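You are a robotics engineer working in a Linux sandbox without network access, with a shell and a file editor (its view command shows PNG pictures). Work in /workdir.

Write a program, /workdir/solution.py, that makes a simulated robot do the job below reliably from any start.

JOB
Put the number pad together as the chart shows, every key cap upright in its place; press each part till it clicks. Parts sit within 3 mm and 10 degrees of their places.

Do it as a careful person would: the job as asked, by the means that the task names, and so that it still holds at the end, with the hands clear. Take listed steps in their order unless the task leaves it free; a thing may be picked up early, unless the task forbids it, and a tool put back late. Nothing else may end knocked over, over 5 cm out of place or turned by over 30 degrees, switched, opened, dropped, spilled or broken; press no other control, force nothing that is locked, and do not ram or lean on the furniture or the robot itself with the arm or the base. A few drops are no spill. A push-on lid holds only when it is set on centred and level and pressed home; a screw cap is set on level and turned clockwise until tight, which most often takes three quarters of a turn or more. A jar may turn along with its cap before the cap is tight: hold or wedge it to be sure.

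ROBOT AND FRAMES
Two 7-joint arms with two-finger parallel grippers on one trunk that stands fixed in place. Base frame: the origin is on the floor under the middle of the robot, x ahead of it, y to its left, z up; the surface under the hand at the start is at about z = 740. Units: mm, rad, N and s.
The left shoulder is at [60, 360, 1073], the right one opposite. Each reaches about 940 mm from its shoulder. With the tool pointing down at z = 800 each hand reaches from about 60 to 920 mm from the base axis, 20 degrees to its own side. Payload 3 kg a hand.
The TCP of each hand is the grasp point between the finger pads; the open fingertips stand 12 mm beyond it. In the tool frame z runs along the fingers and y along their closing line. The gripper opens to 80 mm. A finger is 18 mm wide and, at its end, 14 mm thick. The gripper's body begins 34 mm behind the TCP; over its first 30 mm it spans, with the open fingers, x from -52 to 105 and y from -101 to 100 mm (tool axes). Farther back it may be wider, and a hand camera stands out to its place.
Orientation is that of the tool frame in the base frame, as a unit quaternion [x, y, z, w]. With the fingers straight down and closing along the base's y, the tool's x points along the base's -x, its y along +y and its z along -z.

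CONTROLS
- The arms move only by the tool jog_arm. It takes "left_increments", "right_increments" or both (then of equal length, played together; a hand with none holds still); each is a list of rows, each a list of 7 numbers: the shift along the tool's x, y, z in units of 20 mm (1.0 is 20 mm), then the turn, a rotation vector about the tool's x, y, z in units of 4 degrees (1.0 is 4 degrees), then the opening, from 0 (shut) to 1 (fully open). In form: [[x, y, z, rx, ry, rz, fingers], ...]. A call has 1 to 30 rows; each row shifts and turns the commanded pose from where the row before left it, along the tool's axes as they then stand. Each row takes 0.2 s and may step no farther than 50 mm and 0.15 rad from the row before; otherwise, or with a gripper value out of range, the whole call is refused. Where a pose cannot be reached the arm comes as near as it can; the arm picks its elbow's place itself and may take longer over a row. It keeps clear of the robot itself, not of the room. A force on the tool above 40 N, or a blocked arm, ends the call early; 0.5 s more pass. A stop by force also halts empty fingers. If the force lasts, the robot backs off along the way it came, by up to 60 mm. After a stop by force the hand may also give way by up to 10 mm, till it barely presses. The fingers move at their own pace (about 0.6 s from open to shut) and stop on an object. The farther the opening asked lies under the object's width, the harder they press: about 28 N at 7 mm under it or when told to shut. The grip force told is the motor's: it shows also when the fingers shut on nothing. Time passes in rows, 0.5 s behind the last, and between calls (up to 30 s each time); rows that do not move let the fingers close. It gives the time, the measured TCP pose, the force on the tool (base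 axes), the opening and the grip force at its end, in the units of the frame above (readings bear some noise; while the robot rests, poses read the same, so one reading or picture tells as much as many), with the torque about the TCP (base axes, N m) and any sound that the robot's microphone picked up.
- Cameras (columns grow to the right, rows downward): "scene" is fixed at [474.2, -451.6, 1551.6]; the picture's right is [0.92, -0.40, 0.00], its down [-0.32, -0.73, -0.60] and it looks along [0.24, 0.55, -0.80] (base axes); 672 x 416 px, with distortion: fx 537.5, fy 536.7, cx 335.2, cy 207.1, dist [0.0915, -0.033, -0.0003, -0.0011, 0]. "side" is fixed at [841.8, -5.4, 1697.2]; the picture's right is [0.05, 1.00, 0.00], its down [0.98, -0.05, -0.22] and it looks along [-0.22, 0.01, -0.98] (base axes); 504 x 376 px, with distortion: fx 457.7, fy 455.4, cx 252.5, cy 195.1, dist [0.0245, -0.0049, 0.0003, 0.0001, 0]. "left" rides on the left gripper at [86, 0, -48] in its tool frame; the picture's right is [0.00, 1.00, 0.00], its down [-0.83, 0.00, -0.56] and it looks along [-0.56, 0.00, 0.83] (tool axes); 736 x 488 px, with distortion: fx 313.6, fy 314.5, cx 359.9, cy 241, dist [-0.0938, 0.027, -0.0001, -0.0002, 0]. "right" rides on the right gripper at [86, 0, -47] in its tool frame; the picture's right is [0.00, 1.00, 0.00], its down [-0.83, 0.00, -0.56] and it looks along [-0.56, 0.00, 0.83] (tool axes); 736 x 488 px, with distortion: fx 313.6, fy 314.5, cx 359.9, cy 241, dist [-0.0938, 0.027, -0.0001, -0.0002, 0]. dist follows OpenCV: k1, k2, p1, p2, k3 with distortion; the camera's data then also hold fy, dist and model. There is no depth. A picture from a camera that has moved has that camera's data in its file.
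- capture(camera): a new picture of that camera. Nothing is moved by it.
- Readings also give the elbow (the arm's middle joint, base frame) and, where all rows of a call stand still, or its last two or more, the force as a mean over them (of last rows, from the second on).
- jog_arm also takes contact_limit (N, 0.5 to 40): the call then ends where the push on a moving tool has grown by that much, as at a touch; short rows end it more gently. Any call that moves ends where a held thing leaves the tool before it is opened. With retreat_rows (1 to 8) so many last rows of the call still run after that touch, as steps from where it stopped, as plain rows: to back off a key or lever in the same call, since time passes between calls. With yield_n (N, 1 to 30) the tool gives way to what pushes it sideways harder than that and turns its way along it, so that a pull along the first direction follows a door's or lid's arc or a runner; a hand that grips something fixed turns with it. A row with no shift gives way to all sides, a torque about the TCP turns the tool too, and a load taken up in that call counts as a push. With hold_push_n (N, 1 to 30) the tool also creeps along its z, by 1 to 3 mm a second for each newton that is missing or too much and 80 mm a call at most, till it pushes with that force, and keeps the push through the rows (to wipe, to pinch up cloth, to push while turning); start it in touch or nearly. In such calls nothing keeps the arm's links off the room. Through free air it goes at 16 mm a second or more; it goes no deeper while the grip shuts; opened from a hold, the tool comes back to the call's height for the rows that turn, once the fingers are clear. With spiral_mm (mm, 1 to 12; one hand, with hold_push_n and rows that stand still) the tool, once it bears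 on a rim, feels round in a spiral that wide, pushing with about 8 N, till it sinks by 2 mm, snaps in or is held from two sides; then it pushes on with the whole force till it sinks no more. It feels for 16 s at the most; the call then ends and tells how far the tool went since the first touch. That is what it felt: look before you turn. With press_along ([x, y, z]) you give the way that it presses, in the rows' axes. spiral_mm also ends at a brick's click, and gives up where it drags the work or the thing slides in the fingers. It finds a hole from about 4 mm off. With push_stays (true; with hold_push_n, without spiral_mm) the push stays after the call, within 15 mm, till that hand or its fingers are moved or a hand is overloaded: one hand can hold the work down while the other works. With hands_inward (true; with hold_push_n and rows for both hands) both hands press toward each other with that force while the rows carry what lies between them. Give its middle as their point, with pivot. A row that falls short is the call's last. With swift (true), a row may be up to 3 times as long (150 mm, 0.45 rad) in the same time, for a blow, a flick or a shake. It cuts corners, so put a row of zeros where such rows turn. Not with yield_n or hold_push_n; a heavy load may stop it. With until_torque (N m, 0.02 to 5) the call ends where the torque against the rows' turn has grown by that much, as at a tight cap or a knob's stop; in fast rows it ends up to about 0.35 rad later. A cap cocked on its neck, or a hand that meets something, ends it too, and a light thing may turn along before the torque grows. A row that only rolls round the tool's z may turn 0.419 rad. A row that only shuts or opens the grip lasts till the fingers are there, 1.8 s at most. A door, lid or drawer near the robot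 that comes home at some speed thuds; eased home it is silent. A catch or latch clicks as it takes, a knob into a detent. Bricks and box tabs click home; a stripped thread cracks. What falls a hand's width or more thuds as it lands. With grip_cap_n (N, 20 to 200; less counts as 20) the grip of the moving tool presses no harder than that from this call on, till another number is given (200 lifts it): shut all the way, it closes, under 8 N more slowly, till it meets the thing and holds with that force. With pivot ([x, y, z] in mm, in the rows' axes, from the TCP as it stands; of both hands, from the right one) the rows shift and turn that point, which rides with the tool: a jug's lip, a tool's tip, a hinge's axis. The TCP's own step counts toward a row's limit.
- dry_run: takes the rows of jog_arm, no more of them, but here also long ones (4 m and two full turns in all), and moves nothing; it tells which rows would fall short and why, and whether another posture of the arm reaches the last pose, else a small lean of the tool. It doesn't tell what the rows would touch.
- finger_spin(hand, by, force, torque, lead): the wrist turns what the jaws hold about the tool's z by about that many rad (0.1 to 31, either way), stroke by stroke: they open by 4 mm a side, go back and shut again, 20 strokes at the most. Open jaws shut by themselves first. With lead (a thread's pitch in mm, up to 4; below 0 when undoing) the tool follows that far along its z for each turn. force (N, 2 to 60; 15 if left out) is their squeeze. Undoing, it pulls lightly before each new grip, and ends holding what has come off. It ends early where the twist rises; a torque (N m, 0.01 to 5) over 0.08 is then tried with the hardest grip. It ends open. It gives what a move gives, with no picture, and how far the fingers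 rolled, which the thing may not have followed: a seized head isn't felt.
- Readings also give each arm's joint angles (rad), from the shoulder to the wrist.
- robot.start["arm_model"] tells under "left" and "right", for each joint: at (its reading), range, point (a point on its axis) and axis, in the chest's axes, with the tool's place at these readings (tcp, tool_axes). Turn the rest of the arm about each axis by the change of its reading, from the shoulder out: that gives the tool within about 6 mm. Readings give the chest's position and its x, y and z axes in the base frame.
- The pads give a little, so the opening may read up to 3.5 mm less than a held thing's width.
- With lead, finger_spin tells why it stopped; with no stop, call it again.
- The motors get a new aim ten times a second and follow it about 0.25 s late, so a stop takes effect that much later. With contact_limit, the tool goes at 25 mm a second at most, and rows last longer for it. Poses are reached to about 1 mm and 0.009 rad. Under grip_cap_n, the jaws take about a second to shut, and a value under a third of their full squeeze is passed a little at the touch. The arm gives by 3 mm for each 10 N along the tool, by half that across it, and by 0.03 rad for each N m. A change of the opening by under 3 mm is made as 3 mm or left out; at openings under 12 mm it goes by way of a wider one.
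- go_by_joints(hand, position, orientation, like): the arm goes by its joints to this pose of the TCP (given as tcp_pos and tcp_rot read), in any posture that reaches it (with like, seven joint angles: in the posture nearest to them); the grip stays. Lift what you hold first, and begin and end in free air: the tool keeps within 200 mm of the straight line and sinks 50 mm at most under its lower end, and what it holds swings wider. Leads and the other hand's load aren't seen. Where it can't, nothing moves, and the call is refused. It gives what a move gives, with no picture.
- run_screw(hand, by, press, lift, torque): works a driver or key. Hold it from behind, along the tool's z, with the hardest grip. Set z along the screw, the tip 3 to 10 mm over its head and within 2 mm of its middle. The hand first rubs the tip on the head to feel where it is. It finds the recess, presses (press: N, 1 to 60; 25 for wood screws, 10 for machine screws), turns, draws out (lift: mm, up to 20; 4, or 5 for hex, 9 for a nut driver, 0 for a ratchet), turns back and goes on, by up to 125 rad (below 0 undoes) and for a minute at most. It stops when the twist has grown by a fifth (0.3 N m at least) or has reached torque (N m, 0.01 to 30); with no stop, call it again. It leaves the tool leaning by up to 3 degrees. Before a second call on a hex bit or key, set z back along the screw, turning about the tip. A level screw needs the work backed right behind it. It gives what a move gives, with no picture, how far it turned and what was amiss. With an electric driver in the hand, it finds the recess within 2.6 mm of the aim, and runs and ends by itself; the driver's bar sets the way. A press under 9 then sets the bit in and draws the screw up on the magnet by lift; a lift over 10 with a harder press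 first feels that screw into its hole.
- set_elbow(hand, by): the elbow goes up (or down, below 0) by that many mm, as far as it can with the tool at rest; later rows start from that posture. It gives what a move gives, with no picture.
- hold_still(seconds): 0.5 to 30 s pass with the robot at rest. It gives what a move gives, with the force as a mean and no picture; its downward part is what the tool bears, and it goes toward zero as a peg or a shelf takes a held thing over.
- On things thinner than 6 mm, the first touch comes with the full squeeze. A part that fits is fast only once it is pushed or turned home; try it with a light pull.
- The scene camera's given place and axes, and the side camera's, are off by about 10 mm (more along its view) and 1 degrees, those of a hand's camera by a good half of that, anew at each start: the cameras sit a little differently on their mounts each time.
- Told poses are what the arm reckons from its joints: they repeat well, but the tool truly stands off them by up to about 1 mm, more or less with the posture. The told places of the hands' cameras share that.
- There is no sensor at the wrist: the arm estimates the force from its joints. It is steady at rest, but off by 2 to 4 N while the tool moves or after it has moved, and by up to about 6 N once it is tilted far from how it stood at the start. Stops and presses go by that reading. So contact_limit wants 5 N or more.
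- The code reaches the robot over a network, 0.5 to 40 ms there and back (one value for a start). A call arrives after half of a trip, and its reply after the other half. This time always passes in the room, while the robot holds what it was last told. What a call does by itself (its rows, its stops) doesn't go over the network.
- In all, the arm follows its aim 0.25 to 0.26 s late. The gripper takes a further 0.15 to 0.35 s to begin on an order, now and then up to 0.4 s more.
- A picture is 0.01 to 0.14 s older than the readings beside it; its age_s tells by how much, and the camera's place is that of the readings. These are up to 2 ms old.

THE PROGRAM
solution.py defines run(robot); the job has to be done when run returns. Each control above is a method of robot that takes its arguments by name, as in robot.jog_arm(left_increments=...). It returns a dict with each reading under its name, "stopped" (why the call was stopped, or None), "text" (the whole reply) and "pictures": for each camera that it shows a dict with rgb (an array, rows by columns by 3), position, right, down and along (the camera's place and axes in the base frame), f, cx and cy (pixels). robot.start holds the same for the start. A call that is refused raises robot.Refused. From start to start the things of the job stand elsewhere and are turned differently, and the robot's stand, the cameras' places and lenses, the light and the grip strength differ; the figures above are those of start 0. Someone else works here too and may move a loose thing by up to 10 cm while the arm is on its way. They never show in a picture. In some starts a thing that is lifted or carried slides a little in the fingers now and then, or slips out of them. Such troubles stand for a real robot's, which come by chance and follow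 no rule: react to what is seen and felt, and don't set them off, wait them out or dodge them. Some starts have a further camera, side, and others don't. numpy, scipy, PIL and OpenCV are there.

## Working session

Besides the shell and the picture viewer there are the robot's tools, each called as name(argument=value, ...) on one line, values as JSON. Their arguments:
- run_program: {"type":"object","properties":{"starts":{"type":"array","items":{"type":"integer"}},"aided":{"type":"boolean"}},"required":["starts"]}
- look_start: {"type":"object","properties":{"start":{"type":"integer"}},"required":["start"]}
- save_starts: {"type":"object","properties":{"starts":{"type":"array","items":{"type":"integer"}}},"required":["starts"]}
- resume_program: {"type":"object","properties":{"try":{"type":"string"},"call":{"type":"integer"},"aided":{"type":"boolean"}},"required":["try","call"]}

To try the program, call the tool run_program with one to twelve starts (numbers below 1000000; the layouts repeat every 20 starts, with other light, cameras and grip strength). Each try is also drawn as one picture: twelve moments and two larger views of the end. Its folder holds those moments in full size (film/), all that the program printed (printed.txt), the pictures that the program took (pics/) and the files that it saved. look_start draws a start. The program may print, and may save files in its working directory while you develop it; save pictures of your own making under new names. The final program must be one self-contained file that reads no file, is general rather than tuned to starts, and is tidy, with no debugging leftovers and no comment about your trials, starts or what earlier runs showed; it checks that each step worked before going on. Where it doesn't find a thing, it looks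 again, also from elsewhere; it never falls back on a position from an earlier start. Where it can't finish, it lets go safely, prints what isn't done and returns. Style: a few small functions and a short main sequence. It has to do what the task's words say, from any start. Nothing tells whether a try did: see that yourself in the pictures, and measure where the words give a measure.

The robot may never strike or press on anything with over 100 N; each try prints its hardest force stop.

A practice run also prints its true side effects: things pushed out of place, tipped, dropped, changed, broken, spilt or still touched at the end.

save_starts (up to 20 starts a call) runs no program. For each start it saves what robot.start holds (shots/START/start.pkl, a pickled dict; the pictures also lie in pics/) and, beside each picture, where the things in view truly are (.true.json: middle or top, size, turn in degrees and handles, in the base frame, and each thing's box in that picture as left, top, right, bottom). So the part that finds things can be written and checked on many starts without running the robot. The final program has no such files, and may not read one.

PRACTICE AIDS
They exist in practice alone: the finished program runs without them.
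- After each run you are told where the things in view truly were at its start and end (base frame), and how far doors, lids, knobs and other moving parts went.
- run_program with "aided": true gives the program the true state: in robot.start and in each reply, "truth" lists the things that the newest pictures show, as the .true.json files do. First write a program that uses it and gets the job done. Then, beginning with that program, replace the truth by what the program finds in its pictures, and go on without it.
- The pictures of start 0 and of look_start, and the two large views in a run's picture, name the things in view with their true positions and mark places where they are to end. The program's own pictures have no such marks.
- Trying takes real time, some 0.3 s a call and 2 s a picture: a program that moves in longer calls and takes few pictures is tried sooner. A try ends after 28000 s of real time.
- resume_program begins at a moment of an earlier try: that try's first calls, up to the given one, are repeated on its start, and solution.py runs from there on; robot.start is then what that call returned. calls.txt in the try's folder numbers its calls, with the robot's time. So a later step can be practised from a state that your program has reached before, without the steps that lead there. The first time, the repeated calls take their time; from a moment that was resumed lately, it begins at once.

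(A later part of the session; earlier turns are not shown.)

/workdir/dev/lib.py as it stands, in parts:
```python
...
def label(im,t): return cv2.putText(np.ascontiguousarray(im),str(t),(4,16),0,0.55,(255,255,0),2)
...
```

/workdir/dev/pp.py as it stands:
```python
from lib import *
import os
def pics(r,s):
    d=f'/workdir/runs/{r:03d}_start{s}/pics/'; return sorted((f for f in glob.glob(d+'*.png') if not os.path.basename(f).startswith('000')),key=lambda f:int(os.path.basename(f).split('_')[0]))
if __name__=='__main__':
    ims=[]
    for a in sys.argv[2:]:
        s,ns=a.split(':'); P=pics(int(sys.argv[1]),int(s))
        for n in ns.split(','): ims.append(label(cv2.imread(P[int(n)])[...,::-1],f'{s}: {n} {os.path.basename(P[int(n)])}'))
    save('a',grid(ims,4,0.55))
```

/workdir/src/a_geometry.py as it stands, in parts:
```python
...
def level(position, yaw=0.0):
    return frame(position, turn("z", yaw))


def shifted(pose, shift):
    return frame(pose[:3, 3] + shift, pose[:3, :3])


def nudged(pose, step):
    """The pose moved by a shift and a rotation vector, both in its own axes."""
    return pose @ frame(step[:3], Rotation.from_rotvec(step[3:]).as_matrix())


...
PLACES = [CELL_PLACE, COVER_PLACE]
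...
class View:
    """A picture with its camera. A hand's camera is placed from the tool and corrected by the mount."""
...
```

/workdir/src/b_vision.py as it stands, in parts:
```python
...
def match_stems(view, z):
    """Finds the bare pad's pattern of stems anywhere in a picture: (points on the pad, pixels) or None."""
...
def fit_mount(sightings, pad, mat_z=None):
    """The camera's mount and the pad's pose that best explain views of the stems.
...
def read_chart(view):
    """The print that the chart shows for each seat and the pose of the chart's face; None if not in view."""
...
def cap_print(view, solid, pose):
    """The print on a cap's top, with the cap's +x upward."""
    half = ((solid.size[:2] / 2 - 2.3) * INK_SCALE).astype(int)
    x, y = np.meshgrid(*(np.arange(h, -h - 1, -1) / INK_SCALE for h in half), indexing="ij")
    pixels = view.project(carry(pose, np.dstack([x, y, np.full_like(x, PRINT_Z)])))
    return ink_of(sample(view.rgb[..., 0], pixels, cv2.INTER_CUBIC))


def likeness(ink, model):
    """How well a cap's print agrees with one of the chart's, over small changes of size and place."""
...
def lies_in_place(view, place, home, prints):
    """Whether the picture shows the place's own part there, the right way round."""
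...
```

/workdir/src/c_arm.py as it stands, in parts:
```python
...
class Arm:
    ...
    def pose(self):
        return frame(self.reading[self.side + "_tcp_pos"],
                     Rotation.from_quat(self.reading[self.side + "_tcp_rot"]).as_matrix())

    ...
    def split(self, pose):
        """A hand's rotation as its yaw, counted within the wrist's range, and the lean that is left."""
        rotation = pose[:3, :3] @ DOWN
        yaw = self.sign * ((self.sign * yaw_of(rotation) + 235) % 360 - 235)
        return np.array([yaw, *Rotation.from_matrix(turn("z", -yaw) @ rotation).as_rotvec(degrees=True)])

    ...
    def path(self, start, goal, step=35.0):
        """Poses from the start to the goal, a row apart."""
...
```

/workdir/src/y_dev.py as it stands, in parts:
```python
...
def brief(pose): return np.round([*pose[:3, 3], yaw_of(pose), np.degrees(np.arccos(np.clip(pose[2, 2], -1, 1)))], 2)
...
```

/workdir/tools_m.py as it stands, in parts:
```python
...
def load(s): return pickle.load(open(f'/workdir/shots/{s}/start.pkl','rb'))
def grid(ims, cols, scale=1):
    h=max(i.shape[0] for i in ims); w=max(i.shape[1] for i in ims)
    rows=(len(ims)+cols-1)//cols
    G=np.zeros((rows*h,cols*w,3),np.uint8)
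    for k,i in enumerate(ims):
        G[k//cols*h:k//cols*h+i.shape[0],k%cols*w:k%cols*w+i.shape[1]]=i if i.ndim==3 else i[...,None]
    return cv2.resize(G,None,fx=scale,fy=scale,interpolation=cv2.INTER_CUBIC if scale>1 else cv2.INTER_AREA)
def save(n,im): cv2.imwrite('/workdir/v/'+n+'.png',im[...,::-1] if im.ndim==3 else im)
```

```bash
cd /workdir && sed -n 150,357p src/b_vision.py
```

```text
        local = (outline - a) @ [1, 1j] / ((b - a) @ [1, 1j])
        side = outline[(np.abs(local.real - 0.5) < 0.42) & (np.abs(local.imag) < 0.04)]
        if len(side) < 20:
            return None
        dx, dy, x, y = cv2.fitLine(side.astype(np.float32), cv2.DIST_L1, 0, 1e-4, 1e-4).ravel()
        lines.append(np.cross([x, y, 1], [x + dx, y + dy, 1]))
    crossings = np.cross(lines, np.roll(lines, 1, axis=0))
    return crossings[:, :2] / crossings[:, 2:]


def ink_of(red):
    """The darkness of the print on a key's face, from 0 to 1."""
    paper = cv2.GaussianBlur(cv2.morphologyEx(red, cv2.MORPH_CLOSE, np.ones((19, 19), np.uint8)), (0, 0), 3)
    return np.clip((1 - red / np.maximum(paper, 1) - 0.1) / 0.7, 0, 1)


def read_chart(view):
    """The print that the chart shows for each seat and the pose of the chart's face; None if not in view."""
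    corners = key_field_corners(view)
    if corners is None:
        return None
    square = np.float32([2, 2.5] + np.array([[-1, -1], [1, -1], [1, 1], [-1, 1]]) * (np.array([2, 2.5]) - KEY_MARGIN))
    mapping = cv2.getPerspectiveTransform(square, corners[:, :2].astype(np.float32))
    prints = {}
    for (row, column), (rows, columns) in SEATS.items():
        u, v = np.meshgrid(*(middle + 0.5 + np.arange(-half, half + 1) / CHART_CELL for middle, half in (
            (column, int((columns / 2 - 0.09) * CHART_CELL)), (row, int((rows / 2 - 0.09) * CHART_CELL)))))
        rays = np.dstack([u, v, np.ones_like(u)]) @ mapping.T
        pixels = view.project(carry(view.pose, 100 * rays / rays[..., 2:]))
        prints[row, column] = ink_of(sample(view.rgb[..., 0], pixels, cv2.INTER_CUBIC))
    if any(ink.max() < 0.3 for ink in prints.values()):
        return None
    _, rotation, position = cv2.solvePnP(np.c_[square - (2, 2.5), np.zeros(4)] * CHART_PITCH, corners[:, :2].copy(),
                                         np.eye(3), None, flags=cv2.SOLVEPNP_IPPE)
    return prints, view.pose @ frame(position.ravel(), cv2.Rodrigues(rotation)[0])


def cap_print(view, solid, pose):
    """The print on a cap's top, with the cap's +x upward."""
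    half = ((solid.size[:2] / 2 - 2.3) * INK_SCALE).astype(int)
    x, y = np.meshgrid(*(np.arange(h, -h - 1, -1) / INK_SCALE for h in half), indexing="ij")
    pixels = view.project(carry(pose, np.dstack([x, y, np.full_like(x, PRINT_Z)])))
    return ink_of(sample(view.rgb[..., 0], pixels, cv2.INTER_CUBIC))


def likeness(ink, model):
    """How well a cap's print agrees with one of the chart's, over small changes of size and place."""
    ink = cv2.GaussianBlur(ink, (0, 0), 0.8)
    size = np.add(ink.shape[::-1], 6)
    shifts = np.arange(-3, 4) ** 2
    best = 0.0
    for scale in (0.95, 1.0, 1.05, 1.1, 1.15):
        offset = (size - 1) / 2 - scale * np.subtract(model.shape[::-1], 1) / 2
        sized = cv2.warpAffine(model, np.c_[scale * np.eye(2), offset], tuple(size))
        scores = cv2.matchTemplate(cv2.GaussianBlur(sized, (0, 0), 0.8), ink, cv2.TM_CCORR_NORMED)
        best = max(best, float((scores - 0.004 * (shifts + shifts[:, None])).max()))
    return best


# ---------------------------------------------------------------- finding loose parts

@dataclass(eq=False)
class Sighting:
    """A part as it was seen; its sharpness tells how far to trust that."""
    solid: Solid
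    pose: np.ndarray
    sharpness: float
    readings: list = ()

    @property
    def middle(self):
        return carry(self.pose, self.solid.middle)


def outline_of(view, solid, pose):
    return cv2.convexHull(view.project(carry(pose, solid.corners)).astype(np.float32))


def lay_over(view, solid, patch, poses):
    """Shifts each pose level so that its outline is centred on the patch; the best and its overlap."""
    hull = cv2.convexHull(pixels_of(patch).astype(np.float32))
    middle = pixels_of(patch).mean(axis=0)
    best = None, 0.0
    for pose in poses:
        z = carry(pose, solid.middle)[2]
        aim = view.on_plane([middle], z)[0]
        pose = shifted(pose, aim - carry(pose, solid.middle))
        moments = cv2.moments(outline_of(view, solid, pose))
        if moments["m00"] < 1:
            continue
        pose = shifted(pose, aim - view.on_plane([[moments["m10"] / moments["m00"],
                                                   moments["m01"] / moments["m00"]]], z)[0])
        outline = outline_of(view, solid, pose)
        both = cv2.intersectConvexConvex(hull, outline)[0]
        overlap = both / (cv2.contourArea(hull) + cv2.contourArea(outline) - both)
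        if overlap > best[1]:
            best = pose, overlap
    return best


def point_red_end(view, pose):
    """The cell's pose, turned round if its red end lies toward +y."""
    ends = sample(view.rgb, view.project(carry(pose, [[0, -19, 9], [0, 19, 9]])))
    redness = ends[:, 0] - ends[:, 2]
    return pose if redness[0] > redness[1] else pose @ level((0, 0, 0), 180)


def plainness(view, pose):
    """Above 0 if the cover shows its plain top in this pose, below 0 if it shows the walls of its open side."""
    x, y = np.meshgrid(np.arange(-11, 11.1, 0.5), np.linspace(-36, 36, 60))
    points = carry(pose, np.dstack([x, y, np.full_like(x, COVER.size[2])]))
    shades = np.log(sample(view.rgb.mean(axis=2) + 4, view.project(points)))
    steps = (shades[:, 4:] - shades[:, :-4]).reshape(5, 12, -1).mean(axis=1)
    return max(0.18 - float(np.median(np.abs(steps).max(axis=1))), -0.18)


def cover_way_up(views, pose):
    """The cover's pose, overturned if its open side is where the top should be."""
    def votes(pose):
        eyes = [carry(inverse(pose), view.pose[:3, 3]) for view in views]
        return sum(plainness(view, pose) for view, eye in zip(views, eyes) if eye[2] > 0.4 * np.linalg.norm(eye))

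    return max((pose, COVER.overturned(pose)), key=votes)


def stands_upright(view, solid, pose, share):
    """Whether a part whose edges fit this pose by such a share is the right way up."""
    if solid is COVER:
        return plainness(view, pose) > 0
    return solid is CELL or share >= fit_on_mat(view, solid, solid.overturned(pose))[1]


def fit_on_mat(view, solid, pose, spans=(7, 4, 2, 2)):
    image = view.rgb if solid in (CELL, COVER) else off_mat(view, green_mask(view))
    return fit_edges(view, image, solid, pose, (0, 1, 5), spans)


def readings_of(view, solid, pose, prints):
    """The places that a part may belong in, each with a misfit and with the part's pose turned the way it belongs."""
    if solid is CELL:
        return [(CELL_PLACE, 0.0, point_red_end(view, pose))]
    if solid is COVER:
        return [(COVER_PLACE, 0.0, pose @ level((0, 0, 0), yaw)) for yaw in (0, 180)]
    ink, readings = cap_print(view, solid, pose), []
    for quarters in range(4):
        turned, upright = np.rot90(ink, -quarters).copy(), pose @ level((0, 0, 0), 90 * quarters)
        span = tuple(1 + int(side > 20 * INK_SCALE) for side in turned.shape)
        readings += [(place, 1 - likeness(turned, prints[place.seat]), upright)
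                     for place in PLACES if place.solid is CAPS[span]]
    return [(place, misfit, upright) for place, misfit, upright in readings if misfit < UNREADABLE]


def find_parts(view, pad, prints):
    """The parts that stand upright and in full view on the mat."""
    whole = cv2.erode(view.clear, np.ones((7, 7), np.uint8), borderValue=0)
    found = []
    for patch in islands(green_mask(view), 150):
        if patch.sum() > 40000 or not whole[patch].all():
            continue
        fits = [(*lay_over(view, solid, patch, [level(pad[:3, 3], yaw) for yaw in range(0, 180, 10)]), solid)
                for solid in (CAPS[1, 1], CAPS[2, 1], CELL, COVER)]
        pose, overlap, solid = max(fits, key=lambda fit: fit[1])
        pose, share = fit_on_mat(view, solid, pose) if overlap > 0.7 else (pose, 0)
        if share > 0.6 and stands_upright(view, solid, pose, share):
            ray = view.pose[:3, 3] - pose[:3, 3]
            found.append(Sighting(solid, pose, view.focal[0] * ray[2] / (ray @ ray),
                                  readings_of(view, solid, pose, prints)))
    return [sighting for sighting in found if sighting.readings]


def track_pad(view, pad, near, seats, hiding):
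    """The pad's pose, set right by the bare stems in plain view; those near the given point count most."""
    spots = red_spots(view)
    shifts, weights = [], []
    for seat in seats if len(spots) else []:
        stem = carry(pad, stem_point(seat))
        foot = stem - 2 * UP
        sight = foot + np.linspace(0, 0.6, 60)[:, None] * (view.pose[:3, 3] - foot)
        misses = view.on_plane(spots, stem[2]) - stem
        miss = misses[np.argmin(np.linalg.norm(misses, axis=1))]
        if np.linalg.norm(miss) < 5 and view.shows([stem])[0] and hiding.room(sight) > 1:
            shifts.append(miss)
            weights.append(1 / (1 + (np.linalg.norm(stem[:2] - near[:2]) / 20) ** 2))
            say("   stem", NAMES[seat], miss[:2], round(weights[-1], 2)) if weights[-1] > 0.4 else None  # dev
    return shifted(pad, np.average(shifts, axis=0, weights=weights)) if shifts else pad


def warmth_at(view, points):
    """How much redder than blue the picture is at the points."""
    shades = sample(shades_of(view, green_mask(view)), view.project(points))
    return shades[:, 0] - shades[:, 2]


def lies_in_place(view, place, home, prints):
    """Whether the picture shows the place's own part there, the right way round."""
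    if place.solid is CELL:
        warmth = warmth_at(view, carry(home, [[0, y, 16] for y in (-19, -15, -4, 4, 12, 19)]))
        say("warmth", warmth)  # dev
        return warmth[:2].min() > 0.5 and np.median(warmth[2:]) < 0.1
    if place.solid is COVER:
        seen, share = fit_edges(view, view.rgb, COVER, home, (0, 1, 5), (5, 3, 2), creases=True)
        red_end = warmth_at(view, carry(home, [[x, -17, 6] for x in (-5, 0, 5)]))
        say("cover", brief(inverse(home) @ seen), share, red_end, plainness(view, seen))  # dev
        return share > 0.4 and apart(seen, home) < 2.5 and red_end.max() < 0.5 and plainness(view, seen) > 0
    straight, *askew = (max(likeness(cap_print(view, place.solid, home @ level((dx, dy, 0), yaw)), prints[place.seat])
                            for dx, dy in product((0, -1.3, 1.3), repeat=2)) for yaw in (0, -15, 15))
    say("print", np.array([straight, *askew]))  # dev
    return straight > max(0.8, max(askew) - 0.03)
```

```bash
cd /workdir && cat src/h_fitting.py src/z_run.py; cat src/y_dev.py; ls runs/035_start33 runs/035_start33/pics | tail -20; cat runs/035_start33/printed.txt; tail -15 runs/035_start33/calls.txt
```

```text
# ---------------------------------------------------------------- fitting a part

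HOVER_Z = 66.0          # of a held part over the mat when the hand looks at its place
TRIES = 15


def grips_for(arm, solid):
    """All ways to hold an upright part, with a price on lean and on holding it off centre.

    The cover is held by its very end and not deep, for only there can the fingers follow it down past the switches."""
    slides, lifts = ((46, -46), (0, 1, 2, 3)) if solid is COVER else ((0, 1.5, -1.5, 9.5, -9.5), [0])
    rolls = range(-10, 11) if solid is CELL else range(-2, 3)
    for yaw, pitch, roll, slide, lift in product((0, 90, 180, 270), range(0, 17, 2), rolls, slides, lifts):
        length, width = solid.size[:2] if yaw % 180 == 0 else solid.size[1::-1]
        endwise = width > 40
        if (endwise and (solid is COVER or roll)) or (abs(slide) > 0.3 * length and solid is not COVER):
            continue
        width += 1.7 * endwise
        rotation = hand_rotation(yaw, pitch, roll)
        opening = width + (6 if solid.colour == LIGHT else 8)
        middle = turn("z", yaw) @ [slide, 0, solid.middle[2]]
        position = middle + rotation[:, 2] * (TIP_LIFT + lift + lowest(rotation, opening) - middle[2]) / rotation[2, 2]
        price = pitch + 0.4 * abs(slide) + 6 * lift + 15 * endwise + (0.5 if solid is CELL else 4) * abs(roll)
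        yield price, Grip(arm, frame(position, rotation), width, opening)


def plan_grip(bench, place, part, pose, lowest_price=np.inf):
    """The best grip that suits both the spot where the part lies and its place on the pad; None if there is none."""
    best = None
    for arm in bench.arms:
        home = arm.pad @ place.pose
        around, seated = bench.obstacles(arm.pad, part), World([(TABLE, arm.pad), *bench.seated(arm.pad)])
        relief = Relief(home[:3, 3], bench.world(arm.pad, part))
        for price, grip in grips_for(arm, place.solid):
            start, end = pose @ grip.hand, home @ grip.hand
            price += 20 * (arm is not bench.arm_near(pose[:3, 3])) + awkward(arm, start) + awkward(arm, end)
            if price > lowest_price or not (arm.reaches(start) and arm.reaches(end)):
                continue
            fingers = finger_points(grip.width, grip.opening)
            beside, above = around.room(carry(start, fingers)), around.room(carry(start, BODY))
            if beside < 0.5 or above < 1:
                continue
            price += 3 * max(0, 4 - beside) + 4 * max(0, 7 - above)
            if place.seat:
                spare = seated.room(carry(shifted(end, 2 * UP), fingers))
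                price += 100 if spare < 1.2 else 2 * max(0, 3.7 - spare)
            elif place.solid is COVER:
                price += 12 * max(0.0, relief.rise(carry(end, fingers)) - 1.2)
            if price < lowest_price:
                best, lowest_price = grip, price
    say("plan", nm(place), best.arm.side, "price", round(lowest_price, 1), "hand", best.hand[:3, 3], best.arm.split(pose @ best.hand), best.arm.split(place.pose @ best.hand), "body", round(bench.obstacles(best.arm.pad, part).room(carry(pose @ best.hand, BODY)), 1)) if best else None  # dev
    return best


def make_room(bench, place, part, pose):
    """Moves the part to where a grip suits it: by a short push if that is easy, else in the fingers."""
    def suits(moved):
        moved = moved @ inverse(part.pose) @ pose
        return plan_grip(bench, place, part, level((*moved[:2, 3], pose[2, 3]), yaw_of(moved)), 48)

    if bench.failures_at(part.middle) or not push(bench, part, suits, 35):
        rescue(bench, [part], suits)


def approach(bench, place):
    """Brings a hand over the place's part and looks at it closely: the grip, the part and its pose."""
    for _ in range(5):
        gather(bench)
        bench.note_turns()
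        part, pose = bench.assignment()[place]
        bench.last_at = pose[:3, 3]
        grip = plan_grip(bench, place, part, pose)
        if grip is None:
            make_room(bench, place, part, pose)
            continue
        arm = grip.arm
        bench.make_way_for(arm)
        arm.travel(shifted(pose @ grip.hand, (over_pad(arm) - arm.pad[2, 3]) * UP), over_pad(arm), grip.opening, 1)
        TAG[0] = "over " + nm(place)  # dev
        view = arm.look()
        bench.update(arm, view)
        part, seen = bench.assignment().get(place, (None, None))
        if part and apart(seen, pose) < 5 and seen[:3, 0] @ pose[:3, 0] > 0.99:
            seen, share = fit_on_mat(view, place.solid, level((*seen[:2, 3], arm.pad[2, 3]), yaw_of(seen)), (4, 2, 2))
            say("seen", brief(seen), round(share, 2), "turn", round(bench.turns[place]))  # dev
            if share > 0.45:
                return grip, part, seen
            event("poor close look", round(share, 2))  # dev
            make_room(bench, place, part, pose)
    raise Trouble("no grip suits it")


def fit_held(view, solid, pose):
    """The pose of a part between the fingers, which hold it level and square, and the share of edges that agree."""
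    return fit_edges(view, view.rgb, solid, pose, (0, 1), (4, 2, 2), creases=solid is COVER)


def grasp(bench, grip, solid, pose):
    """Takes the part; gives its pose in the hand. Only a cap shows well enough there to be measured anew."""
    arm = grip.arm
    shut_on(arm, pose @ grip.hand)
    TAG[0] = "grip"  # dev
    view = arm.look()
    if not grip.holds():
        raise Trouble("the fingers did not close on it")
    planned, along = arm.pose @ inverse(grip.hand), arm.pose[:3, 0]
    centred = planned[:3, 3] + along * (along @ (pose - planned)[:3, 3])
    expected = level((*centred[:2], pose[2, 3]), yaw_of(planned))
    seen, share = fit_held(view, solid, expected)
    say("grip", brief(inverse(expected) @ seen), round(share, 2), "gap", arm.gap)  # dev
    LOG[-1].update(expected=expected, seen=seen, place=CUR[0])  # dev
    if share < 0.2 or apart(seen, expected) > 2.8:
        bench.doubt("it does not stand square in the fingers")
    elif solid.colour == LIGHT:
        return inverse(arm.pose) @ seen
    return inverse(arm.pose) @ expected


def check_hold(bench, grip, solid, in_hand):
    """Makes sure that the part still sits in the fingers as it was taken; gives the picture."""
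    arm = grip.arm
    view = arm.look()
    seen, share = fit_held(view, solid, arm.pose @ in_hand)
    say(TAG[0], brief(inverse(arm.pose @ in_hand) @ seen), round(share, 2), "gap", arm.gap)  # dev
    LOG[-1].update(expected=arm.pose @ in_hand, seen=seen, place=CUR[0])  # dev
    if not grip.holds():
        raise Trouble("it slipped out of the fingers")
    if apart(seen, arm.pose @ in_hand) > (0.9 if solid.colour == LIGHT else 2.5) or share < 0.25:
        bench.doubt("it slid in the fingers")
    return view


def set_in(bench, grip, place, in_hand):
    """Carries the held part over its place and lets it go there, as low as the fingers can get."""
    arm, hand = grip.arm, inverse(in_hand)
    home = arm.pad @ place.pose
    dev_drop(bench, arm, place, home, hand)  # dev
    arm.travel(shifted(home, (HOVER_Z - place.pose[2, 3]) * UP) @ hand, over_pad(arm), rest=1)
    TAG[0] = "hover"  # dev
    view = check_hold(bench, grip, place.solid, in_hand)
    pad = bench.follow_pad(view, home[:3, 3], (place.solid, arm.pose @ in_hand))
    home = pad @ place.pose
    fingers = carry(home @ hand, finger_points(grip.width, grip.width))
    touch = max(2.0, Relief(home[:3, 3], bench.world(pad)).rise(fingers), 9 * (place.solid is CELL))
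    arm.go(shifted(home, (touch + 12) * UP) @ hand, step=10, rest=1)
    for height in np.linspace(touch + 4, touch + 1.5, 4):
        miss = (arm.pose @ in_hand - home)[:3, 3] * [1, 1, 0]
        if height < touch + 4 and np.linalg.norm(miss) < 0.4:
            break
        arm.move(shifted(home, height * UP + 0.4 * miss) @ hand, step=3, rest=3)
    arm.move(shifted(arm.aim, (home[2, 3] - 4 - (arm.aim @ in_hand)[2, 3]) * UP), step=1, free=False, contact_limit=5)
    say("down", brief(inverse(home) @ arm.pose @ in_hand), "touch", round(touch, 1))  # dev
    let_go(arm)


def bring(bench, place):
    """Fetches the place's part and lays it in its place."""
    grip, part, pose = approach(bench, place)
    grip.arm.clicked = False
    with taking(bench, grip.arm, pose @ grip.hand, [place]):
        in_hand = grasp(bench, grip, place.solid, pose)
        bench.loose.remove(part)
        set_in(bench, grip, place, in_hand)


def has_landed(bench, place):
    """Looks whether the part lies in its place, if need be from a second side."""
    arm = bench.busy
    home, yaw = arm.pad @ place.pose, np.clip(arm.sign * arm.split(arm.pose)[0], -135, 45)
    TAG[0] = "landed"  # dev
    for side in (yaw, yaw - 60 if yaw > -45 else yaw + 60):
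        view = look_at(arm, carry(home, place.solid.size * UP), 120, arm.sign * side, opening=0)
        pad = bench.follow_pad(view, home[:3, 3], (place.solid, home))
        if lies_in_place(view, place, pad @ place.pose, bench.prints):
            return True
    return False


def press(arm, place):
    """Presses on the part with a corner of the shut fingertips, harder and harder till it clicks."""
    point = carry(arm.pad @ place.pose, place.solid.size * UP - [2.5 * (place.solid is CELL), 0, 0])
    yaw = arm.split(arm.pose)[0]
    for lean in (8, 11, 14, 17):
        rotation = max((hand_rotation(yaw, pitch, roll) for pitch, roll in product((lean, -lean), repeat=2)),
                       key=lambda rotation: rotation[:2, 2] @ (point - arm.shoulder)[:2])
        corners = rectangle(FINGER_WIDTH, 2 * FINGER_THICK, TIP) @ rotation.T
        goal = frame(point - corners[np.argmin(corners[:, 2])], rotation)
        if arm.reaches(shifted(goal, -15 * UP)):
            break
    arm.travel(shifted(goal, 18 * UP), point[2] + 16, opening=0, rest=1)
    arm.go(shifted(goal, 9 * UP), step=6, rest=2)
    for force in (9, 18, 30):
        if not arm.clicked:
            arm.move(shifted(goal, -22 * UP), step=1.5, contact_limit=force)
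            say("press", force, arm.pose[:3, 3] - goal[:3, 3], arm.clicked, "lean", lean)  # dev
    arm.move(shifted(arm.aim, (over_pad(arm) + TIP + 4 - arm.aim[2, 3]) * UP), step=15, free=False)


def fit(bench, place):
    """Brings a part home and makes sure of it; after each mishap it takes stock anew."""
    bench.doubts = 0
    for arm in bench.arms:
        arm.clicked = False
    for _ in range(TRIES):
        reason = "it did not land in its place"
        try:
            bring(bench, place)
        except Trouble as trouble:
            reason = str(trouble)
            event("TROUBLE", trouble)  # dev
        if has_landed(bench, place):
            if not bench.busy.clicked:
                press(bench.busy, place)
            if bench.busy.clicked:
                bench.filled.append(place)
                return
            reason = "it did not click"
        event("again:", reason) if reason.startswith("it did not") else None  # dev
        bench.loose, bench.strays = [], []
    raise Trouble(reason)


# ---------------------------------------------------------------- the job

def get_ready(bench, robot):
    """Sets up both cameras, reads the chart and finds the parts."""
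    guesses = pad_guesses([View(picture) for picture in robot.start["pictures"].values()], TABLE_Z + 20)
    bench.busy.park()
    for arm in bench.arms:
        bench.make_way_for(arm)
        TAG[0] = "cal"  # dev
        calibrate(arm, guesses)
        guesses = [arm.pad[:3, 3], *guesses]
        if bench.prints is None:
            TAG[0] = "chart"  # dev
            bench.prints, bench.chart = find_chart(arm) or (None, None)
        if bench.prints is not None:
            for each in bench.arms:
                each.chart = World([(CHART, bench.chart)])
            bench.survey(arm)
    if bench.prints is None:
        raise Trouble("the chart was not found")
    say("chart", bench.chart[:3, 2:].T, "mat", cv2.minAreaRect(bench.outline))  # dev


def inspect(bench):
    """The places, of those that show, whose part is seen from no side to sit as it should."""
    arm, doubtful = bench.busy, PLACES[1:]
    TAG[0] = "final"  # dev
    for x, yaw in ((-15, 0), (40, 0), (10, -90)):
        if doubtful:
            view = look_at(arm, carry(arm.pad, [x, 0, 31]), 150, arm.sign * yaw)
            doubtful = [place for place in doubtful
                        if not lies_in_place(view, place, arm.pad @ place.pose, bench.prints)]
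    return doubtful


def run(robot):
    bench = Bench(robot)
    dev_setup(robot)  # dev
    try:
        get_ready(bench, robot)
        for place in PLACES:
            CUR[0] = nm(place)  # dev
            fit(bench, place)
            say("OK", nm(place), bench.busy.reading["time_s"])  # dev
        undone = inspect(bench)
    except (Trouble, DeadEnd, robot.Refused) as trouble:
        print(f"Stopped: {trouble}.")
        undone = [place for place in PLACES if place not in bench.filled]
    except BaseException:  # dev
        dump()  # dev
        raise  # dev
    for arm in sorted(bench.arms, key=lambda arm: arm is not bench.busy):
        with suppress(Trouble, robot.Refused):
            arm.park()
    print("Not done: " + "; ".join(place.name for place in undone) if undone else "The number pad is together.") if len(undone) < 3 else print("undone", len(undone))  # dev2
    print("end", max(arm.reading["time_s"] for arm in bench.arms)); dump()  # dev


# ---------------------------------------------------------------- development only
import pickle
LOG = []
np.set_printoptions(suppress=True, precision=2, linewidth=200)
TAG = ['']
CUR = ['']
TRACE = []
def say(*a): TRACE.append(' '.join(str(x) for x in a))
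def event(*a):
    say('EVENT', CUR[0], *a); print(CUR[0], '#%d' % (len(LOG) - 1), *a)
def note(arm, goal):
    r = arm.reading
    extra = [l for l in r['text'].split('\n') if l.startswith('heard')]
    err = '' if goal is None else np.round(arm.pose[:3, 3] - goal[:3, 3], 1)
    say('   .', arm.side[0], r[arm.side + '_tcp_pos'], np.round(arm.split(arm.pose)[:3]), 'err', err, 'F', r[arm.side + '_force'], 'gap', arm.gap,
          r[arm.side + '_finger_force'], 't', r['time_s'], 'q', np.round(r[arm.side + '_joint angles'], 1), (r['stopped'] or '')[:160], *extra)
def keep(arm, picture, view):
    small = {k: v for k, v in picture.items() if k != 'rgb'}
    LOG.append(dict(side=arm.side, picture=small, png=cv2.imencode('.png', picture['rgb'])[1], tool=view.tool, gap=arm.gap,
                    mount=arm.mount.copy(), pad=None if arm.pad is None else arm.pad.copy(), t=arm.reading['time_s'], tag=TAG[0]))
    say('   # picture', len(LOG) - 1, TAG[0])
def dump():
    pickle.dump(LOG, open('log.pkl', 'wb')); open('trace.txt', 'w').write('\n'.join(TRACE))
NAMES=dict(zip([(0,0),(0,1),(0,2),(0,3),(1,0),(1,1),(1,2),(1.5,3),(2,0),(2,1),(2,2),(3,0),(3,1),(3,2),(3.5,3),(4,0.5),(4,2)],'Num / * - 7 8 9 + 4 5 6 1 2 3 Ent 0 .'.split()))
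def nm(place): return NAMES.get(place.seat, place.name[4:])
def brief(pose): return np.round([*pose[:3, 3], yaw_of(pose), np.degrees(np.arccos(np.clip(pose[2, 2], -1, 1)))], 2)
SOLIDS = [CAPS[1, 1], CAPS[2, 1], CAPS[1, 2], CELL, COVER]
DROPS = {}
def dev_drop(bench, arm, place, home, hand):
    """Practice only: lets the part fall at a given spot, to try the recovery."""
    if DROPS.get(nm(place)):
        where = DROPS[nm(place)].pop(0); event("drop", np.round(where))
        goal = shifted(home, (HOVER_Z - place.pose[2, 3]) * UP + [where[0], where[1], where[4]]) @ hand
        goal = frame(goal[:3, 3], goal[:3, :3] @ turn("y", where[2]) @ turn("x", where[3]))
        arm.travel(goal, over_pad(arm))
        arm.move(opening=min(80, arm.gap + 12), rest=4)
        raise Trouble("dropped on purpose")
def dev_setup(robot): pass
669_right.json
669_right.png
673_right.json
673_right.png
683_right.json
683_right.png
691_right.json
691_right.png
697_right.json
697_right.png
702_right.json
702_right.png
710_right.json
710_right.png
718_right.json
718_right.png
721_right.json
721_right.png
724_right.json
724_right.png
Not done: the cap in row 5, column 3
658 861.3 s jog_arm
659 864.4 s jog_arm
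660 865.3 s jog_arm
661 866.0 s jog_arm
662 869.4 s jog_arm
663 870.3 s jog_arm
664 870.3 s capture
665 872.7 s jog_arm
666 873.6 s jog_arm
667 873.6 s capture
668 877.1 s jog_arm
669 878.0 s jog_arm
670 878.0 s capture
671 881.2 s jog_arm
672 882.0 s go_by_joints
```

```bash
cd /workdir/dev && cat > t40.py <<'EOF'
from pp import *
import json
def jview(f):
    j=json.load(open(f[:-4]+'.json')); j=j.get('camera',j); j['rgb']=cv2.imread(f)[...,::-1].copy(); return View(j)
place=[p for p in PLACES if p.seat==(4,2)][0]
ims=[]
for s in map(int,sys.argv[2:]):
    P=pics(int(sys.argv[1]),s); prints=None
    for f in P[:22]:
        try: c=read_chart(jview(f))
        except Exception as e: c=None
        if c: prints=c[0]; print(s,'chart',os.path.basename(f)); break
    if prints is None: print(s,'no chart'); continue
    ims.append(label(np.dstack([cv2.resize(255-255*prints[place.seat],(200,200),interpolation=0).astype(np.uint8)]*3),f'{s} chart'))
    for f in P[-3:]:
        v=jview(f); pad=level((731,5,750))
        # find pad offset by the other caps
        best=max(((np.mean([likeness(cap_print(v,q.solid,shifted(pad,[dx,dy,0])@q.pose),prints[q.seat]) for q in PLACES if q.seat in ((3,1),(3,2),(2,1))]),dx,dy) for dx in range(-8,9) for dy in range(-8,9)))
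        home=shifted(pad,[best[1],best[2],0])@place.pose
        def sc(step,n,yaw): return max(likeness(cap_print(v,place.solid,home@level((dx,dy,0),yaw)),prints[place.seat]) for dx,dy in product(np.arange(-n,n+1)*step,repeat=2))
        print(s,os.path.basename(f),np.round(best,2),'coarse',np.round([sc(1.3,1,y) for y in(0,-15,15)],2),'fine',np.round([sc(.5,4,y) for y in(0,-15,15)],2))
        ink=cap_print(v,place.solid,home); ims.append(label(np.dstack([cv2.resize(255-255*ink,(200,200),interpolation=0).astype(np.uint8)]*3),os.path.basename(f)))
save('a',grid(ims,4,1))
EOF
python t40.py 35 33 38 34; grep -n "INK_SCALE\|CHART_CELL" ../src/*.py | head -5
```

```text
33 chart 039_right.png
33 718_right.png [ 0.57 -2.   -3.  ] coarse [0.27 0.11 0.11] fine [0.4  0.13 0.15]
33 721_right.png [ 0.57  4.   -4.  ] coarse [0.29 0.27 0.14] fine [0.53 0.28 0.29]
33 724_right.png [ 0.55  6.   -3.  ] coarse [0.21 0.08 0.09] fine [0.28 0.17 0.17]
38 chart 018_right.png
38 1033_right.png [ 0.72 -8.    3.  ] coarse [0.1  0.06 0.16] fine [0.11 0.19 0.34]
38 1036_right.png [ 0.71 -6.    3.  ] coarse [0.1 0.  0.1] fine [0.11 0.12 0.23]
38 1039_right.png [ 0.72 -4.    0.  ] coarse [0.23 0.16 0.35] fine [0.5  0.37 0.43]
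34 chart 039_right.png
34 725_right.png [0.92 7.   1.  ] coarse [0.93 0.62 0.69] fine [0.97 0.72 0.73]
34 733_right.png [ 0.91  3.   -8.  ] coarse [0.9  0.64 0.6 ] fine [0.93 0.65 0.63]
34 737_right.png [ 0.89  1.   -8.  ] coarse [0.72 0.68 0.48] fine [0.73 0.69 0.48]
../src/b_vision.py:116:INK_SCALE = 4.0         # pixels per mm of a cap's print
../src/b_vision.py:118:CHART_CELL = 60         # pixels per key of the straightened chart
../src/b_vision.py:175:        u, v = np.meshgrid(*(middle + 0.5 + np.arange(-half, half + 1) / CHART_CELL for middle, half in (
../src/b_vision.py:176:            (column, int((columns / 2 - 0.09) * CHART_CELL)), (row, int((rows / 2 - 0.09) * CHART_CELL)))))
../src/b_vision.py:189:    half = ((solid.size[:2] / 2 - 2.3) * INK_SCALE).astype(int)
```

```bash
cd /workdir && sed -n 1,135p src/b_vision.py && cat src/d_setup.py && cat runs/035_start33/pics/718_right.json
```

```text
# ---------------------------------------------------------------- finding the mat and the pad

def green_mask(view):
    smooth = cv2.GaussianBlur(view.rgb, (0, 0), 1.0)
    green = (smooth[..., 1] - np.maximum(smooth[..., 0], smooth[..., 2])) / (smooth[..., 1] + 10)
    sure = green > 0.1
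    return green > 0.5 * np.median(green[sure]) if sure.sum() > 500 else np.zeros_like(sure)


def shows_mat(view, points):
    """For each point, whether the picture shows bare mat there."""
    return sample(green_mask(view).astype(np.uint8), view.project(points), cv2.INTER_NEAREST, cv2.BORDER_CONSTANT) > 0


def off_mat(view, green):
    """How far each pixel's colour is from the mat's, whatever the shade."""
    colour = np.median(view.rgb[green], axis=0) if green.any() else np.ones(3, np.float32)
    colour /= np.linalg.norm(colour)
    return np.linalg.norm(view.rgb - (view.rgb @ colour)[..., None] * colour, axis=2)


def shades_of(view, green):
    """The logarithm of each pixel's colour over the mat's, which takes out the light's strength and cast."""
    smooth = cv2.GaussianBlur(view.rgb, (0, 0), 0.7) + 4
    return np.log(smooth / (np.median(smooth[green], axis=0) if green.any() else 90))


def islands(green, least):
    """The patches within the mat's outline that are not green."""
    patches = blobs(green, 2000)
    if not patches:
        return []
    hull = cv2.convexHull(pixels_of(patches[0]).astype(np.int32))
    inside = cv2.erode(cv2.fillConvexPoly(np.zeros(green.shape, np.uint8), hull, 1), np.ones((5, 5), np.uint8))
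    return blobs((inside > 0) & ~green, least)


def pad_guesses(views, z):
    """Where the pad may be: the largest thing on the mat in each view, then the mat's middle."""
    things, middles = [], []
    for view in views:
        green = green_mask(view)
        for island in islands(green, 300)[:1]:
            things.append(view.on_plane(pixels_of(island)[::7], z).mean(axis=0))
        if green.any():
            middles.append(np.median(view.on_plane(pixels_of(green)[::50], z), axis=0))
    return things + middles


def red_spots(view):
    """The middles of the small red patches in a picture."""
    red, green, blue = np.moveaxis(view.rgb, 2, 0)
    redness = red - np.maximum(green, blue)
    found = (redness > 16) & (green < 0.66 * red) & (green - blue < 0.22 * red) & (view.clear > 0)
    labels, _ = ndimage.label(found)
    spots = []
    for number, box in enumerate(ndimage.find_objects(labels), 1):
        box = tuple(slice(max(0, side.start - 2), side.stop + 2) for side in box)
        patch = labels[box] == number
        if 6 <= patch.sum() <= 700:
            weight = redness[box] * ndimage.binary_dilation(patch)
            row, column = ndimage.center_of_mass(np.maximum(weight - 0.55 * weight.max(), 0))
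            spots.append((column + box[1].start, row + box[0].start))
    return np.reshape(spots, (-1, 2))


def match_stems(view, z):
    """Finds the bare pad's pattern of stems anywhere in a picture: (points on the pad, pixels) or None."""
    spots = red_spots(view)
    if len(spots) < 12:
        return None
    stems = np.array([stem_point(seat) for seat in SEATS])
    pattern = stems[:, :2] @ [1, 1j]
    seen = view.on_plane(spots, z)[:, :2] @ [1, 1j]
    anchor = stem_point((1, 1))[:2] @ [1, 1j]
    best = np.zeros(len(stems), bool), None
    for a, b in product(seen, seen):
        if 0.8 < abs(a - b) / (2 * PITCH) < 1.25:
            placed = a + (pattern - anchor) * (a - b) / (2 * PITCH)
            misses = np.abs(placed[:, None] - seen)
            if (misses.min(axis=1) < 3.5).sum() > best[0].sum():
                best = misses.min(axis=1) < 3.5, misses.argmin(axis=1)
    hit, nearest = best
    return (stems[hit], spots[nearest[hit]]) if hit.sum() >= 15 else None


def fit_mount(sightings, pad, mat_z=None):
    """The camera's mount and the pad's pose that best explain views of the stems.

    A told pose is a little off for a whole view, so the pattern's shape counts more than its place."""
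    def unpack(values):
        return values[:6], level([*values[6:8], values[8] if mat_z is None else mat_z], values[9])

    def misfit(values):
        mount, pose = unpack(values)
        errors = [view.project(carry(pose, points), nudged(view.told, mount)) - pixels
                  for view, points, pixels in sightings]
        errors = np.vstack([error - 0.9 * error.mean(axis=0) for error in errors])
        return np.concatenate([errors.ravel() / 0.3, mount / [10, 10, 10, 0.02, 0.02, 0.02]])

    result = least_squares(misfit, [*np.zeros(6), *pad[:3, 3], yaw_of(pad)], loss="soft_l1",
                           x_scale=[1, 1, 1, 0.01, 0.01, 0.01, 1, 1, 1, 1])
    return (*unpack(result.x), 0.3 * float(np.sqrt(np.mean(result.fun ** 2))))


def rough_pad(view, points, pixels, z):
    seen = view.on_plane(pixels, z)[:, :2] @ [1, 1j]
    rotation, origin = np.polyfit(points[:, :2] @ [1, 1j], seen, 1)
    return level([origin.real, origin.imag, z - STEM_Z], np.degrees(np.angle(rotation)))


# ---------------------------------------------------------------- reading the chart and the caps

INK_SCALE = 4.0         # pixels per mm of a cap's print
KEY_MARGIN = 0.04       # between a key of the chart and the edge of its square, in squares
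CHART_CELL = 60         # pixels per key of the straightened chart
UNREADABLE = 0.25       # the misfit from which a print is not that of a key


def key_field_corners(view):
    """The corners of the chart's key field as camera directions, from its top left, clockwise."""
    red, green, blue = np.moveaxis(cv2.GaussianBlur(view.rgb, (0, 0), 0.7), 2, 0)
    for orange in blobs((red > 90) & (blue < 0.5 * red) & (green > 0.4 * red) & (green < 0.8 * red), 300)[:4]:
        light = (red > 0.72 * np.median(red[orange])).astype(np.uint8)
        light = cv2.morphologyEx(light, cv2.MORPH_CLOSE, np.ones((5, 5), np.uint8))
        for field in blobs(light, 5 * orange.sum()):
            field = ndimage.binary_fill_holes(field)
            if field[orange].mean() < 0.9 or not 7 < field.sum() / orange.sum() < 17:
                continue
            outline = view.straighten(pixels_of(field & ~ndimage.binary_erosion(field)))
            corners = quadrilateral(outline[:, :2])
            if corners is not None and view.clear[field].all():
                rays = np.c_[corners, np.ones(4)]


# ---------------------------------------------------------------- getting to know the workplace

def over_pad(arm):
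    """The height above which the fingertips clear everything on the pad."""
    return (TABLE_Z + 25 if arm.pad is None else arm.pad[2, 3]) + 46


def look_at(arm, target, distance, yaw=0.0, pitch=0.0, opening=80):
    goal = arm.viewpoint(np.asarray(target, float), distance, yaw, pitch)
    rise = over_pad(arm) + lowest(goal[:3, :3], opening) - goal[2, 3]
    arm.travel(shifted(goal, max(rise, 0) * UP), over_pad(arm), opening, rest=1)
    return arm.look()


def find_pad(arm, guesses):
    """Looks at each guess, then around them, till the pad's stems show."""
    z = TABLE_Z + 10 + STEM_Z
    around = [np.mean(guesses, axis=0) + [dx, dy, 0] for dx, dy in product((0, -120, 120), (0, 180, -180))]
    for guess in [*guesses, *around]:
        try:
            view = look_at(arm, [*guess[:2], z], 190)
        except Trouble:
            continue
        stems = match_stems(view, z)
        if stems:
            return view, *stems
    raise Trouble("the pad was not found")


def feel_mat(arm, views):
    """The mat's height, felt with the shut fingers on a bare spot beside the pad."""
    greens = [green_mask(view).astype(np.uint8) for view in views]
    patch = np.array([(x, y, 0) for x, y in product(range(-14, 15, 4), range(-18, 19, 4))])
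    spots = [carry(arm.pad, [x, y, 0]) for x, y in sorted(product(range(-100, 100, 5), range(-150, 151, 5)),
                                                          key=lambda xy: np.hypot(*xy))]
    bare = [spot for spot in spots if arm.reaches(frame(spot + 40 * UP, DOWN)) and np.any(
        [sample(green, view.project(spot + patch), cv2.INTER_NEAREST, cv2.BORDER_CONSTANT)
         for view, green in zip(views, greens)], axis=0).all()]
    for spot in bare[:40:10]:
        arm.travel(frame(spot + (TIP + 14) * UP, DOWN), over_pad(arm), opening=0)
        arm.move(frame(spot + (TIP - 8) * UP, DOWN), step=2, contact_limit=7)
        z, touched = arm.pose[2, 3] - TIP, arm.reading["stopped"]
        arm.move(shifted(arm.aim, 20 * UP), free=False)
        if touched and abs(z - spot[2]) < 6:
            return z
    raise Trouble("the mat could not be felt")


def calibrate(arm, guesses):
    """Learns where the hand's camera truly sits and where the pad is, from several views of the stems."""
    sightings = [find_pad(arm, guesses)]
    z = TABLE_Z + 10 + STEM_Z
    arm.pad = rough_pad(*sightings[0], z)
    for yaw, pitch, distance in ((0, 0, 145), (35, 0, 160), (0, 28, 175), (-45, 0, 155), (-90, 0, 150),
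                                 (-90, 25, 175)):
        view = look_at(arm, carry(arm.pad, [0, 0, STEM_Z]), distance, arm.sign * yaw, pitch)
        stems = match_stems(view, z)
        if stems:
            sightings.append((view, *stems))
    if len(sightings) < 5:
        raise Trouble(f"the {arm.side} camera saw the stems too seldom")
    arm.mount, arm.pad, misfit = fit_mount(sightings, arm.pad)
    say("free fit", arm.side, arm.mount[:3], np.degrees(arm.mount[3:]), arm.pad[:3, 3], misfit)  # dev
    for view, _, _ in sightings:
        view.pose = nudged(view.told, arm.mount)
    mat_z = feel_mat(arm, [view for view, _, _ in sightings[::3]])
    arm.mount, arm.pad, misfit = fit_mount(sightings, arm.pad, mat_z)
    say("felt fit", arm.side, arm.mount[:3], np.degrees(arm.mount[3:]), arm.pad[:3, 3], yaw_of(arm.pad), misfit)  # dev
    if misfit > 1.5:
        raise Trouble(f"the {arm.side} camera's views of the stems do not agree")


def find_chart(arm):
    """Looks along the far side of the pad for the chart and reads it; None if this arm does not see it."""
    for side, ahead, height in product((120, 0, 240), (90, 40), (200, 240)):
        goal = frame(carry(arm.pad, [ahead, side * arm.sign, height]), hand_rotation(yaw_of(arm.pad), 28))
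        if arm.reaches(goal):
            arm.travel(goal, over_pad(arm), 80, rest=1)
            chart = read_chart(arm.look())
            if chart:
                return chart
    return None
{"position": [653.5, 3.8, 916.0], "right": [-0.0052, 1.0, 0.0067], "down": [0.8271, 0.0005, 0.5621], "along": [0.5621, 0.0085, -0.8271], "f": 313.6, "cx": 359.9, "cy": 241.0, "fy": 314.5, "dist": [-0.0938, 0.027, -0.0001, -0.0002, 0], "model": "radial", "age_s": 0.091}
```

View /workdir/v/a.png

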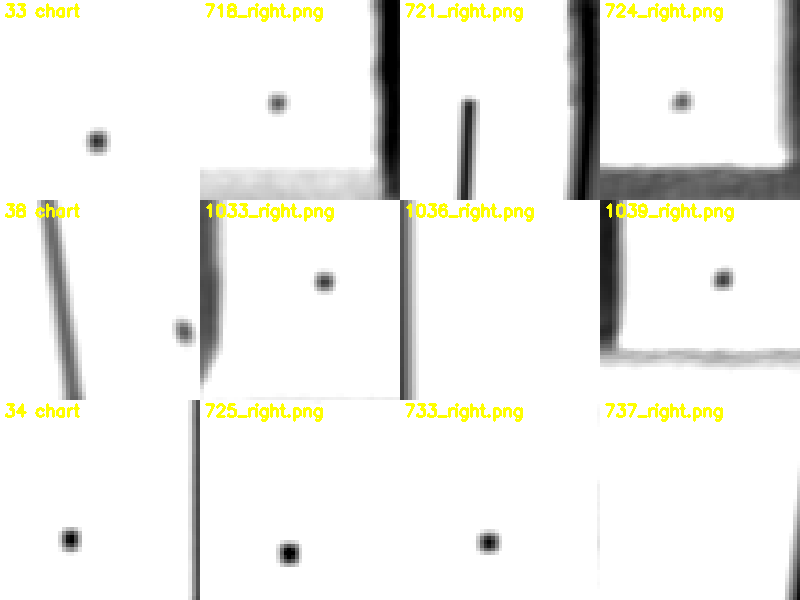

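```bash
cd /workdir/dev && grep -n "class View" -A45 ../src/a_geometry.py && cat > t41.py <<'EOF'
from pp import *
import json
def jview(f,mount=None):
    j=json.load(open(f[:-4]+'.json')); j=j.get('camera',j); j['rgb']=cv2.imread(f)[...,::-1].copy(); v=View(j)
    if mount is not None: v.pose=nudged(v.told,mount)
    return v
def setup(r,s):
    P=pics(r,s); cal={}
    for side in ('left','right'):
        S=[]
        for f in [f for f in P if side in os.path.basename(f)][:9]:
            v=jview(f); m=match_stems(v,773)
            if m and len(S)<7: S.append((v,*m))
        cal[side]=fit_mount(S,level((730,5,750)),750)[:2]
    prints=None
    for f in P[7:30]:
        side=os.path.basename(f)[:-4].split('_')[1]; v=jview(f,cal[side][0])
        if v.pose[2,2]<-0.6: continue
        c=read_chart(v)
        if c: prints=c[0]; break
    return P,cal,prints,f
place=[p for p in PLACES if p.seat==(4,2)][0]
def tile(ink,t): return label(np.dstack([cv2.resize(255-255*ink,(200,200),interpolation=0).astype(np.uint8)]*3),t)
if __name__=='__main__':
  ims=[]
  for s in map(int,sys.argv[2:]):
    P,cal,prints,cf=setup(int(sys.argv[1]),s); print(s,'chart',os.path.basename(cf),{k:brief(v[1]) for k,v in cal.items()})
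    ims.append(tile(prints[place.seat],f'{s} chart'))
    for f in P[-3:]:
        side=os.path.basename(f)[:-4].split('_')[1]; mount,pad=cal[side]; v=jview(f,mount); home=pad@place.pose
        def sc(step,n,yaw): return max(likeness(cap_print(v,place.solid,home@level((dx,dy,0),yaw)),prints[place.seat]) for dx,dy in product(np.arange(-n,n+1)*step,repeat=2))
        bad=[nm(q) for q in PLACES[1:] if not lies_in_place(v,q,pad@q.pose,prints)]
        print(s,os.path.basename(f),'coarse',np.round([sc(1.3,1,y) for y in(0,-15,15)],2),'fine',np.round([sc(.5,4,y) for y in(0,-15,15)],2),bad)
        ims.append(tile(cap_print(v,place.solid,home),os.path.basename(f)))
  save('a',grid(ims,4,1))
EOF
python t41.py 35 33 38 34
```

```text
200:class View:
201-    """A picture with its camera. A hand's camera is placed from the tool and corrected by the mount."""
202-
203-    def __init__(self, picture, mount=np.zeros(6), tool=None, gap=None):
204-        self.rgb = np.asarray(picture["rgb"], np.float32)[..., :3]
205-        self.focal = np.array([picture["f"], picture.get("fy", picture["f"])])
206-        self.centre = np.array([picture["cx"], picture["cy"]])
207-        self.dist = np.array(picture.get("dist", [0.0] * 5), float)
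208-        u, _, v = np.linalg.svd(np.transpose([picture["right"], picture["down"], picture["along"]]))
209-        position = picture["position"] if tool is None else tool[:3, 3] + u @ v @ CAMERA_AXES.T @ CAMERA_AT
210-        self.told = frame(position, u @ v)
211-        self.pose = nudged(self.told, mount)
212-        self.tool = tool
213-        self.clear = np.ones(self.rgb.shape[:2], np.uint8)
214-        if tool is not None:
215-            self.hide_fingers(gap)
216-
217-    def hide_fingers(self, gap):
218-        for side in (-1, 1):
219-            pad = [(x, side * (gap / 2 + y), z) for x in (-10, 10) for y in (-1, 15.5) for z in (-9, 13)]
220-            stalk = [(x, side * (gap / 2 + y), z) for x in (-11, 11)
221-                     for y, z in ((6, -5), (17, -5), (6, -40), (32, -40))]
222-            for corners in (pad, stalk):
223-                self.clear[self.mask(carry(self.tool, corners))] = 0
224-
225-    def project(self, points, pose=None):
226-        pose = self.pose if pose is None else pose
227-        local = (np.asarray(points, float) - pose[:3, 3]) @ pose[:3, :3]
228-        xy = local[..., :2] / np.maximum(local[..., 2:], 1.0)
229-        k1, k2, p1, p2, _ = self.dist
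230-        r2 = np.minimum(np.sum(xy ** 2, axis=-1, keepdims=True), 4.0)
231-        skew = 2 * xy[..., :1] * xy[..., 1:] * [p1, p2] + (r2 + 2 * xy ** 2) * [p2, p1]
232-        return (xy * (1 + k1 * r2 + k2 * r2 ** 2) + skew) * self.focal + self.centre
233-
234-    def straighten(self, pixels):
235-        """Pixels as directions (x, y, 1) in the camera's frame."""
236-        matrix = np.array([[self.focal[0], 0, self.centre[0]], [0, self.focal[1], self.centre[1]], [0, 0, 1]])
237-        xy = cv2.undistortPointsIter(np.asarray(pixels, float).reshape(-1, 1, 2), matrix, self.dist,
238-                                     None, None, (cv2.TERM_CRITERIA_COUNT, 20, 0)).reshape(-1, 2)
239-        return np.c_[xy, np.ones(len(xy))]
240-
241-    def on_plane(self, pixels, z):
242-        rays = self.straighten(pixels) @ self.pose[:3, :3].T
243-        eye = self.pose[:3, 3]
244-        return eye + rays * ((z - eye[2]) / np.minimum(rays[:, 2], -1e-3))[:, None]
245-
33 chart 039_right.png {'left': array([730.4 ,   4.96, 750.  ,   0.26,   0.  ]), 'right': array([730.76,   4.38, 750.  ,   0.31,   0.  ])}
33 718_right.png coarse [0.88 0.21 0.28] fine [0.99 0.33 0.35] []
33 721_right.png coarse [0.58 0.42 0.41] fine [0.61 0.44 0.47] ['.']
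33 724_right.png coarse [0.96 0.23 0.29] fine [0.97 0.31 0.3 ] []
38 chart 039_right.png {'left': array([728.99,   4.36, 750.  ,   0.2 ,   0.  ]), 'right': array([728.2 ,   5.04, 750.  ,   0.28,   0.  ])}
38 1033_right.png coarse [0.88 0.25 0.42] fine [0.98 0.32 0.47] []
38 1036_right.png coarse [0. 0. 0.] fine [0. 0. 0.] ['0', '.']
38 1039_right.png coarse [0.7  0.21 0.25] fine [0.99 0.3  0.33] ['.']
34 chart 039_right.png {'left': array([730.84,   4.43, 750.  ,  -0.02,   0.  ]), 'right': array([731.12,   3.63, 750.  ,   0.15,   0.  ])}
34 725_right.png coarse [0.9  0.54 0.65] fine [0.93 0.69 0.71] ['-', '*', 'Ent', '+']
34 733_right.png coarse [0.9  0.62 0.59] fine [0.9  0.63 0.62] ['cell cover', '-', 'Num', '*', '9', '+']
34 737_right.png coarse [0.69 0.66 0.46] fine [0.73 0.69 0.48] ['-', '*', '9', '0', '.', 'Ent', '+']
```

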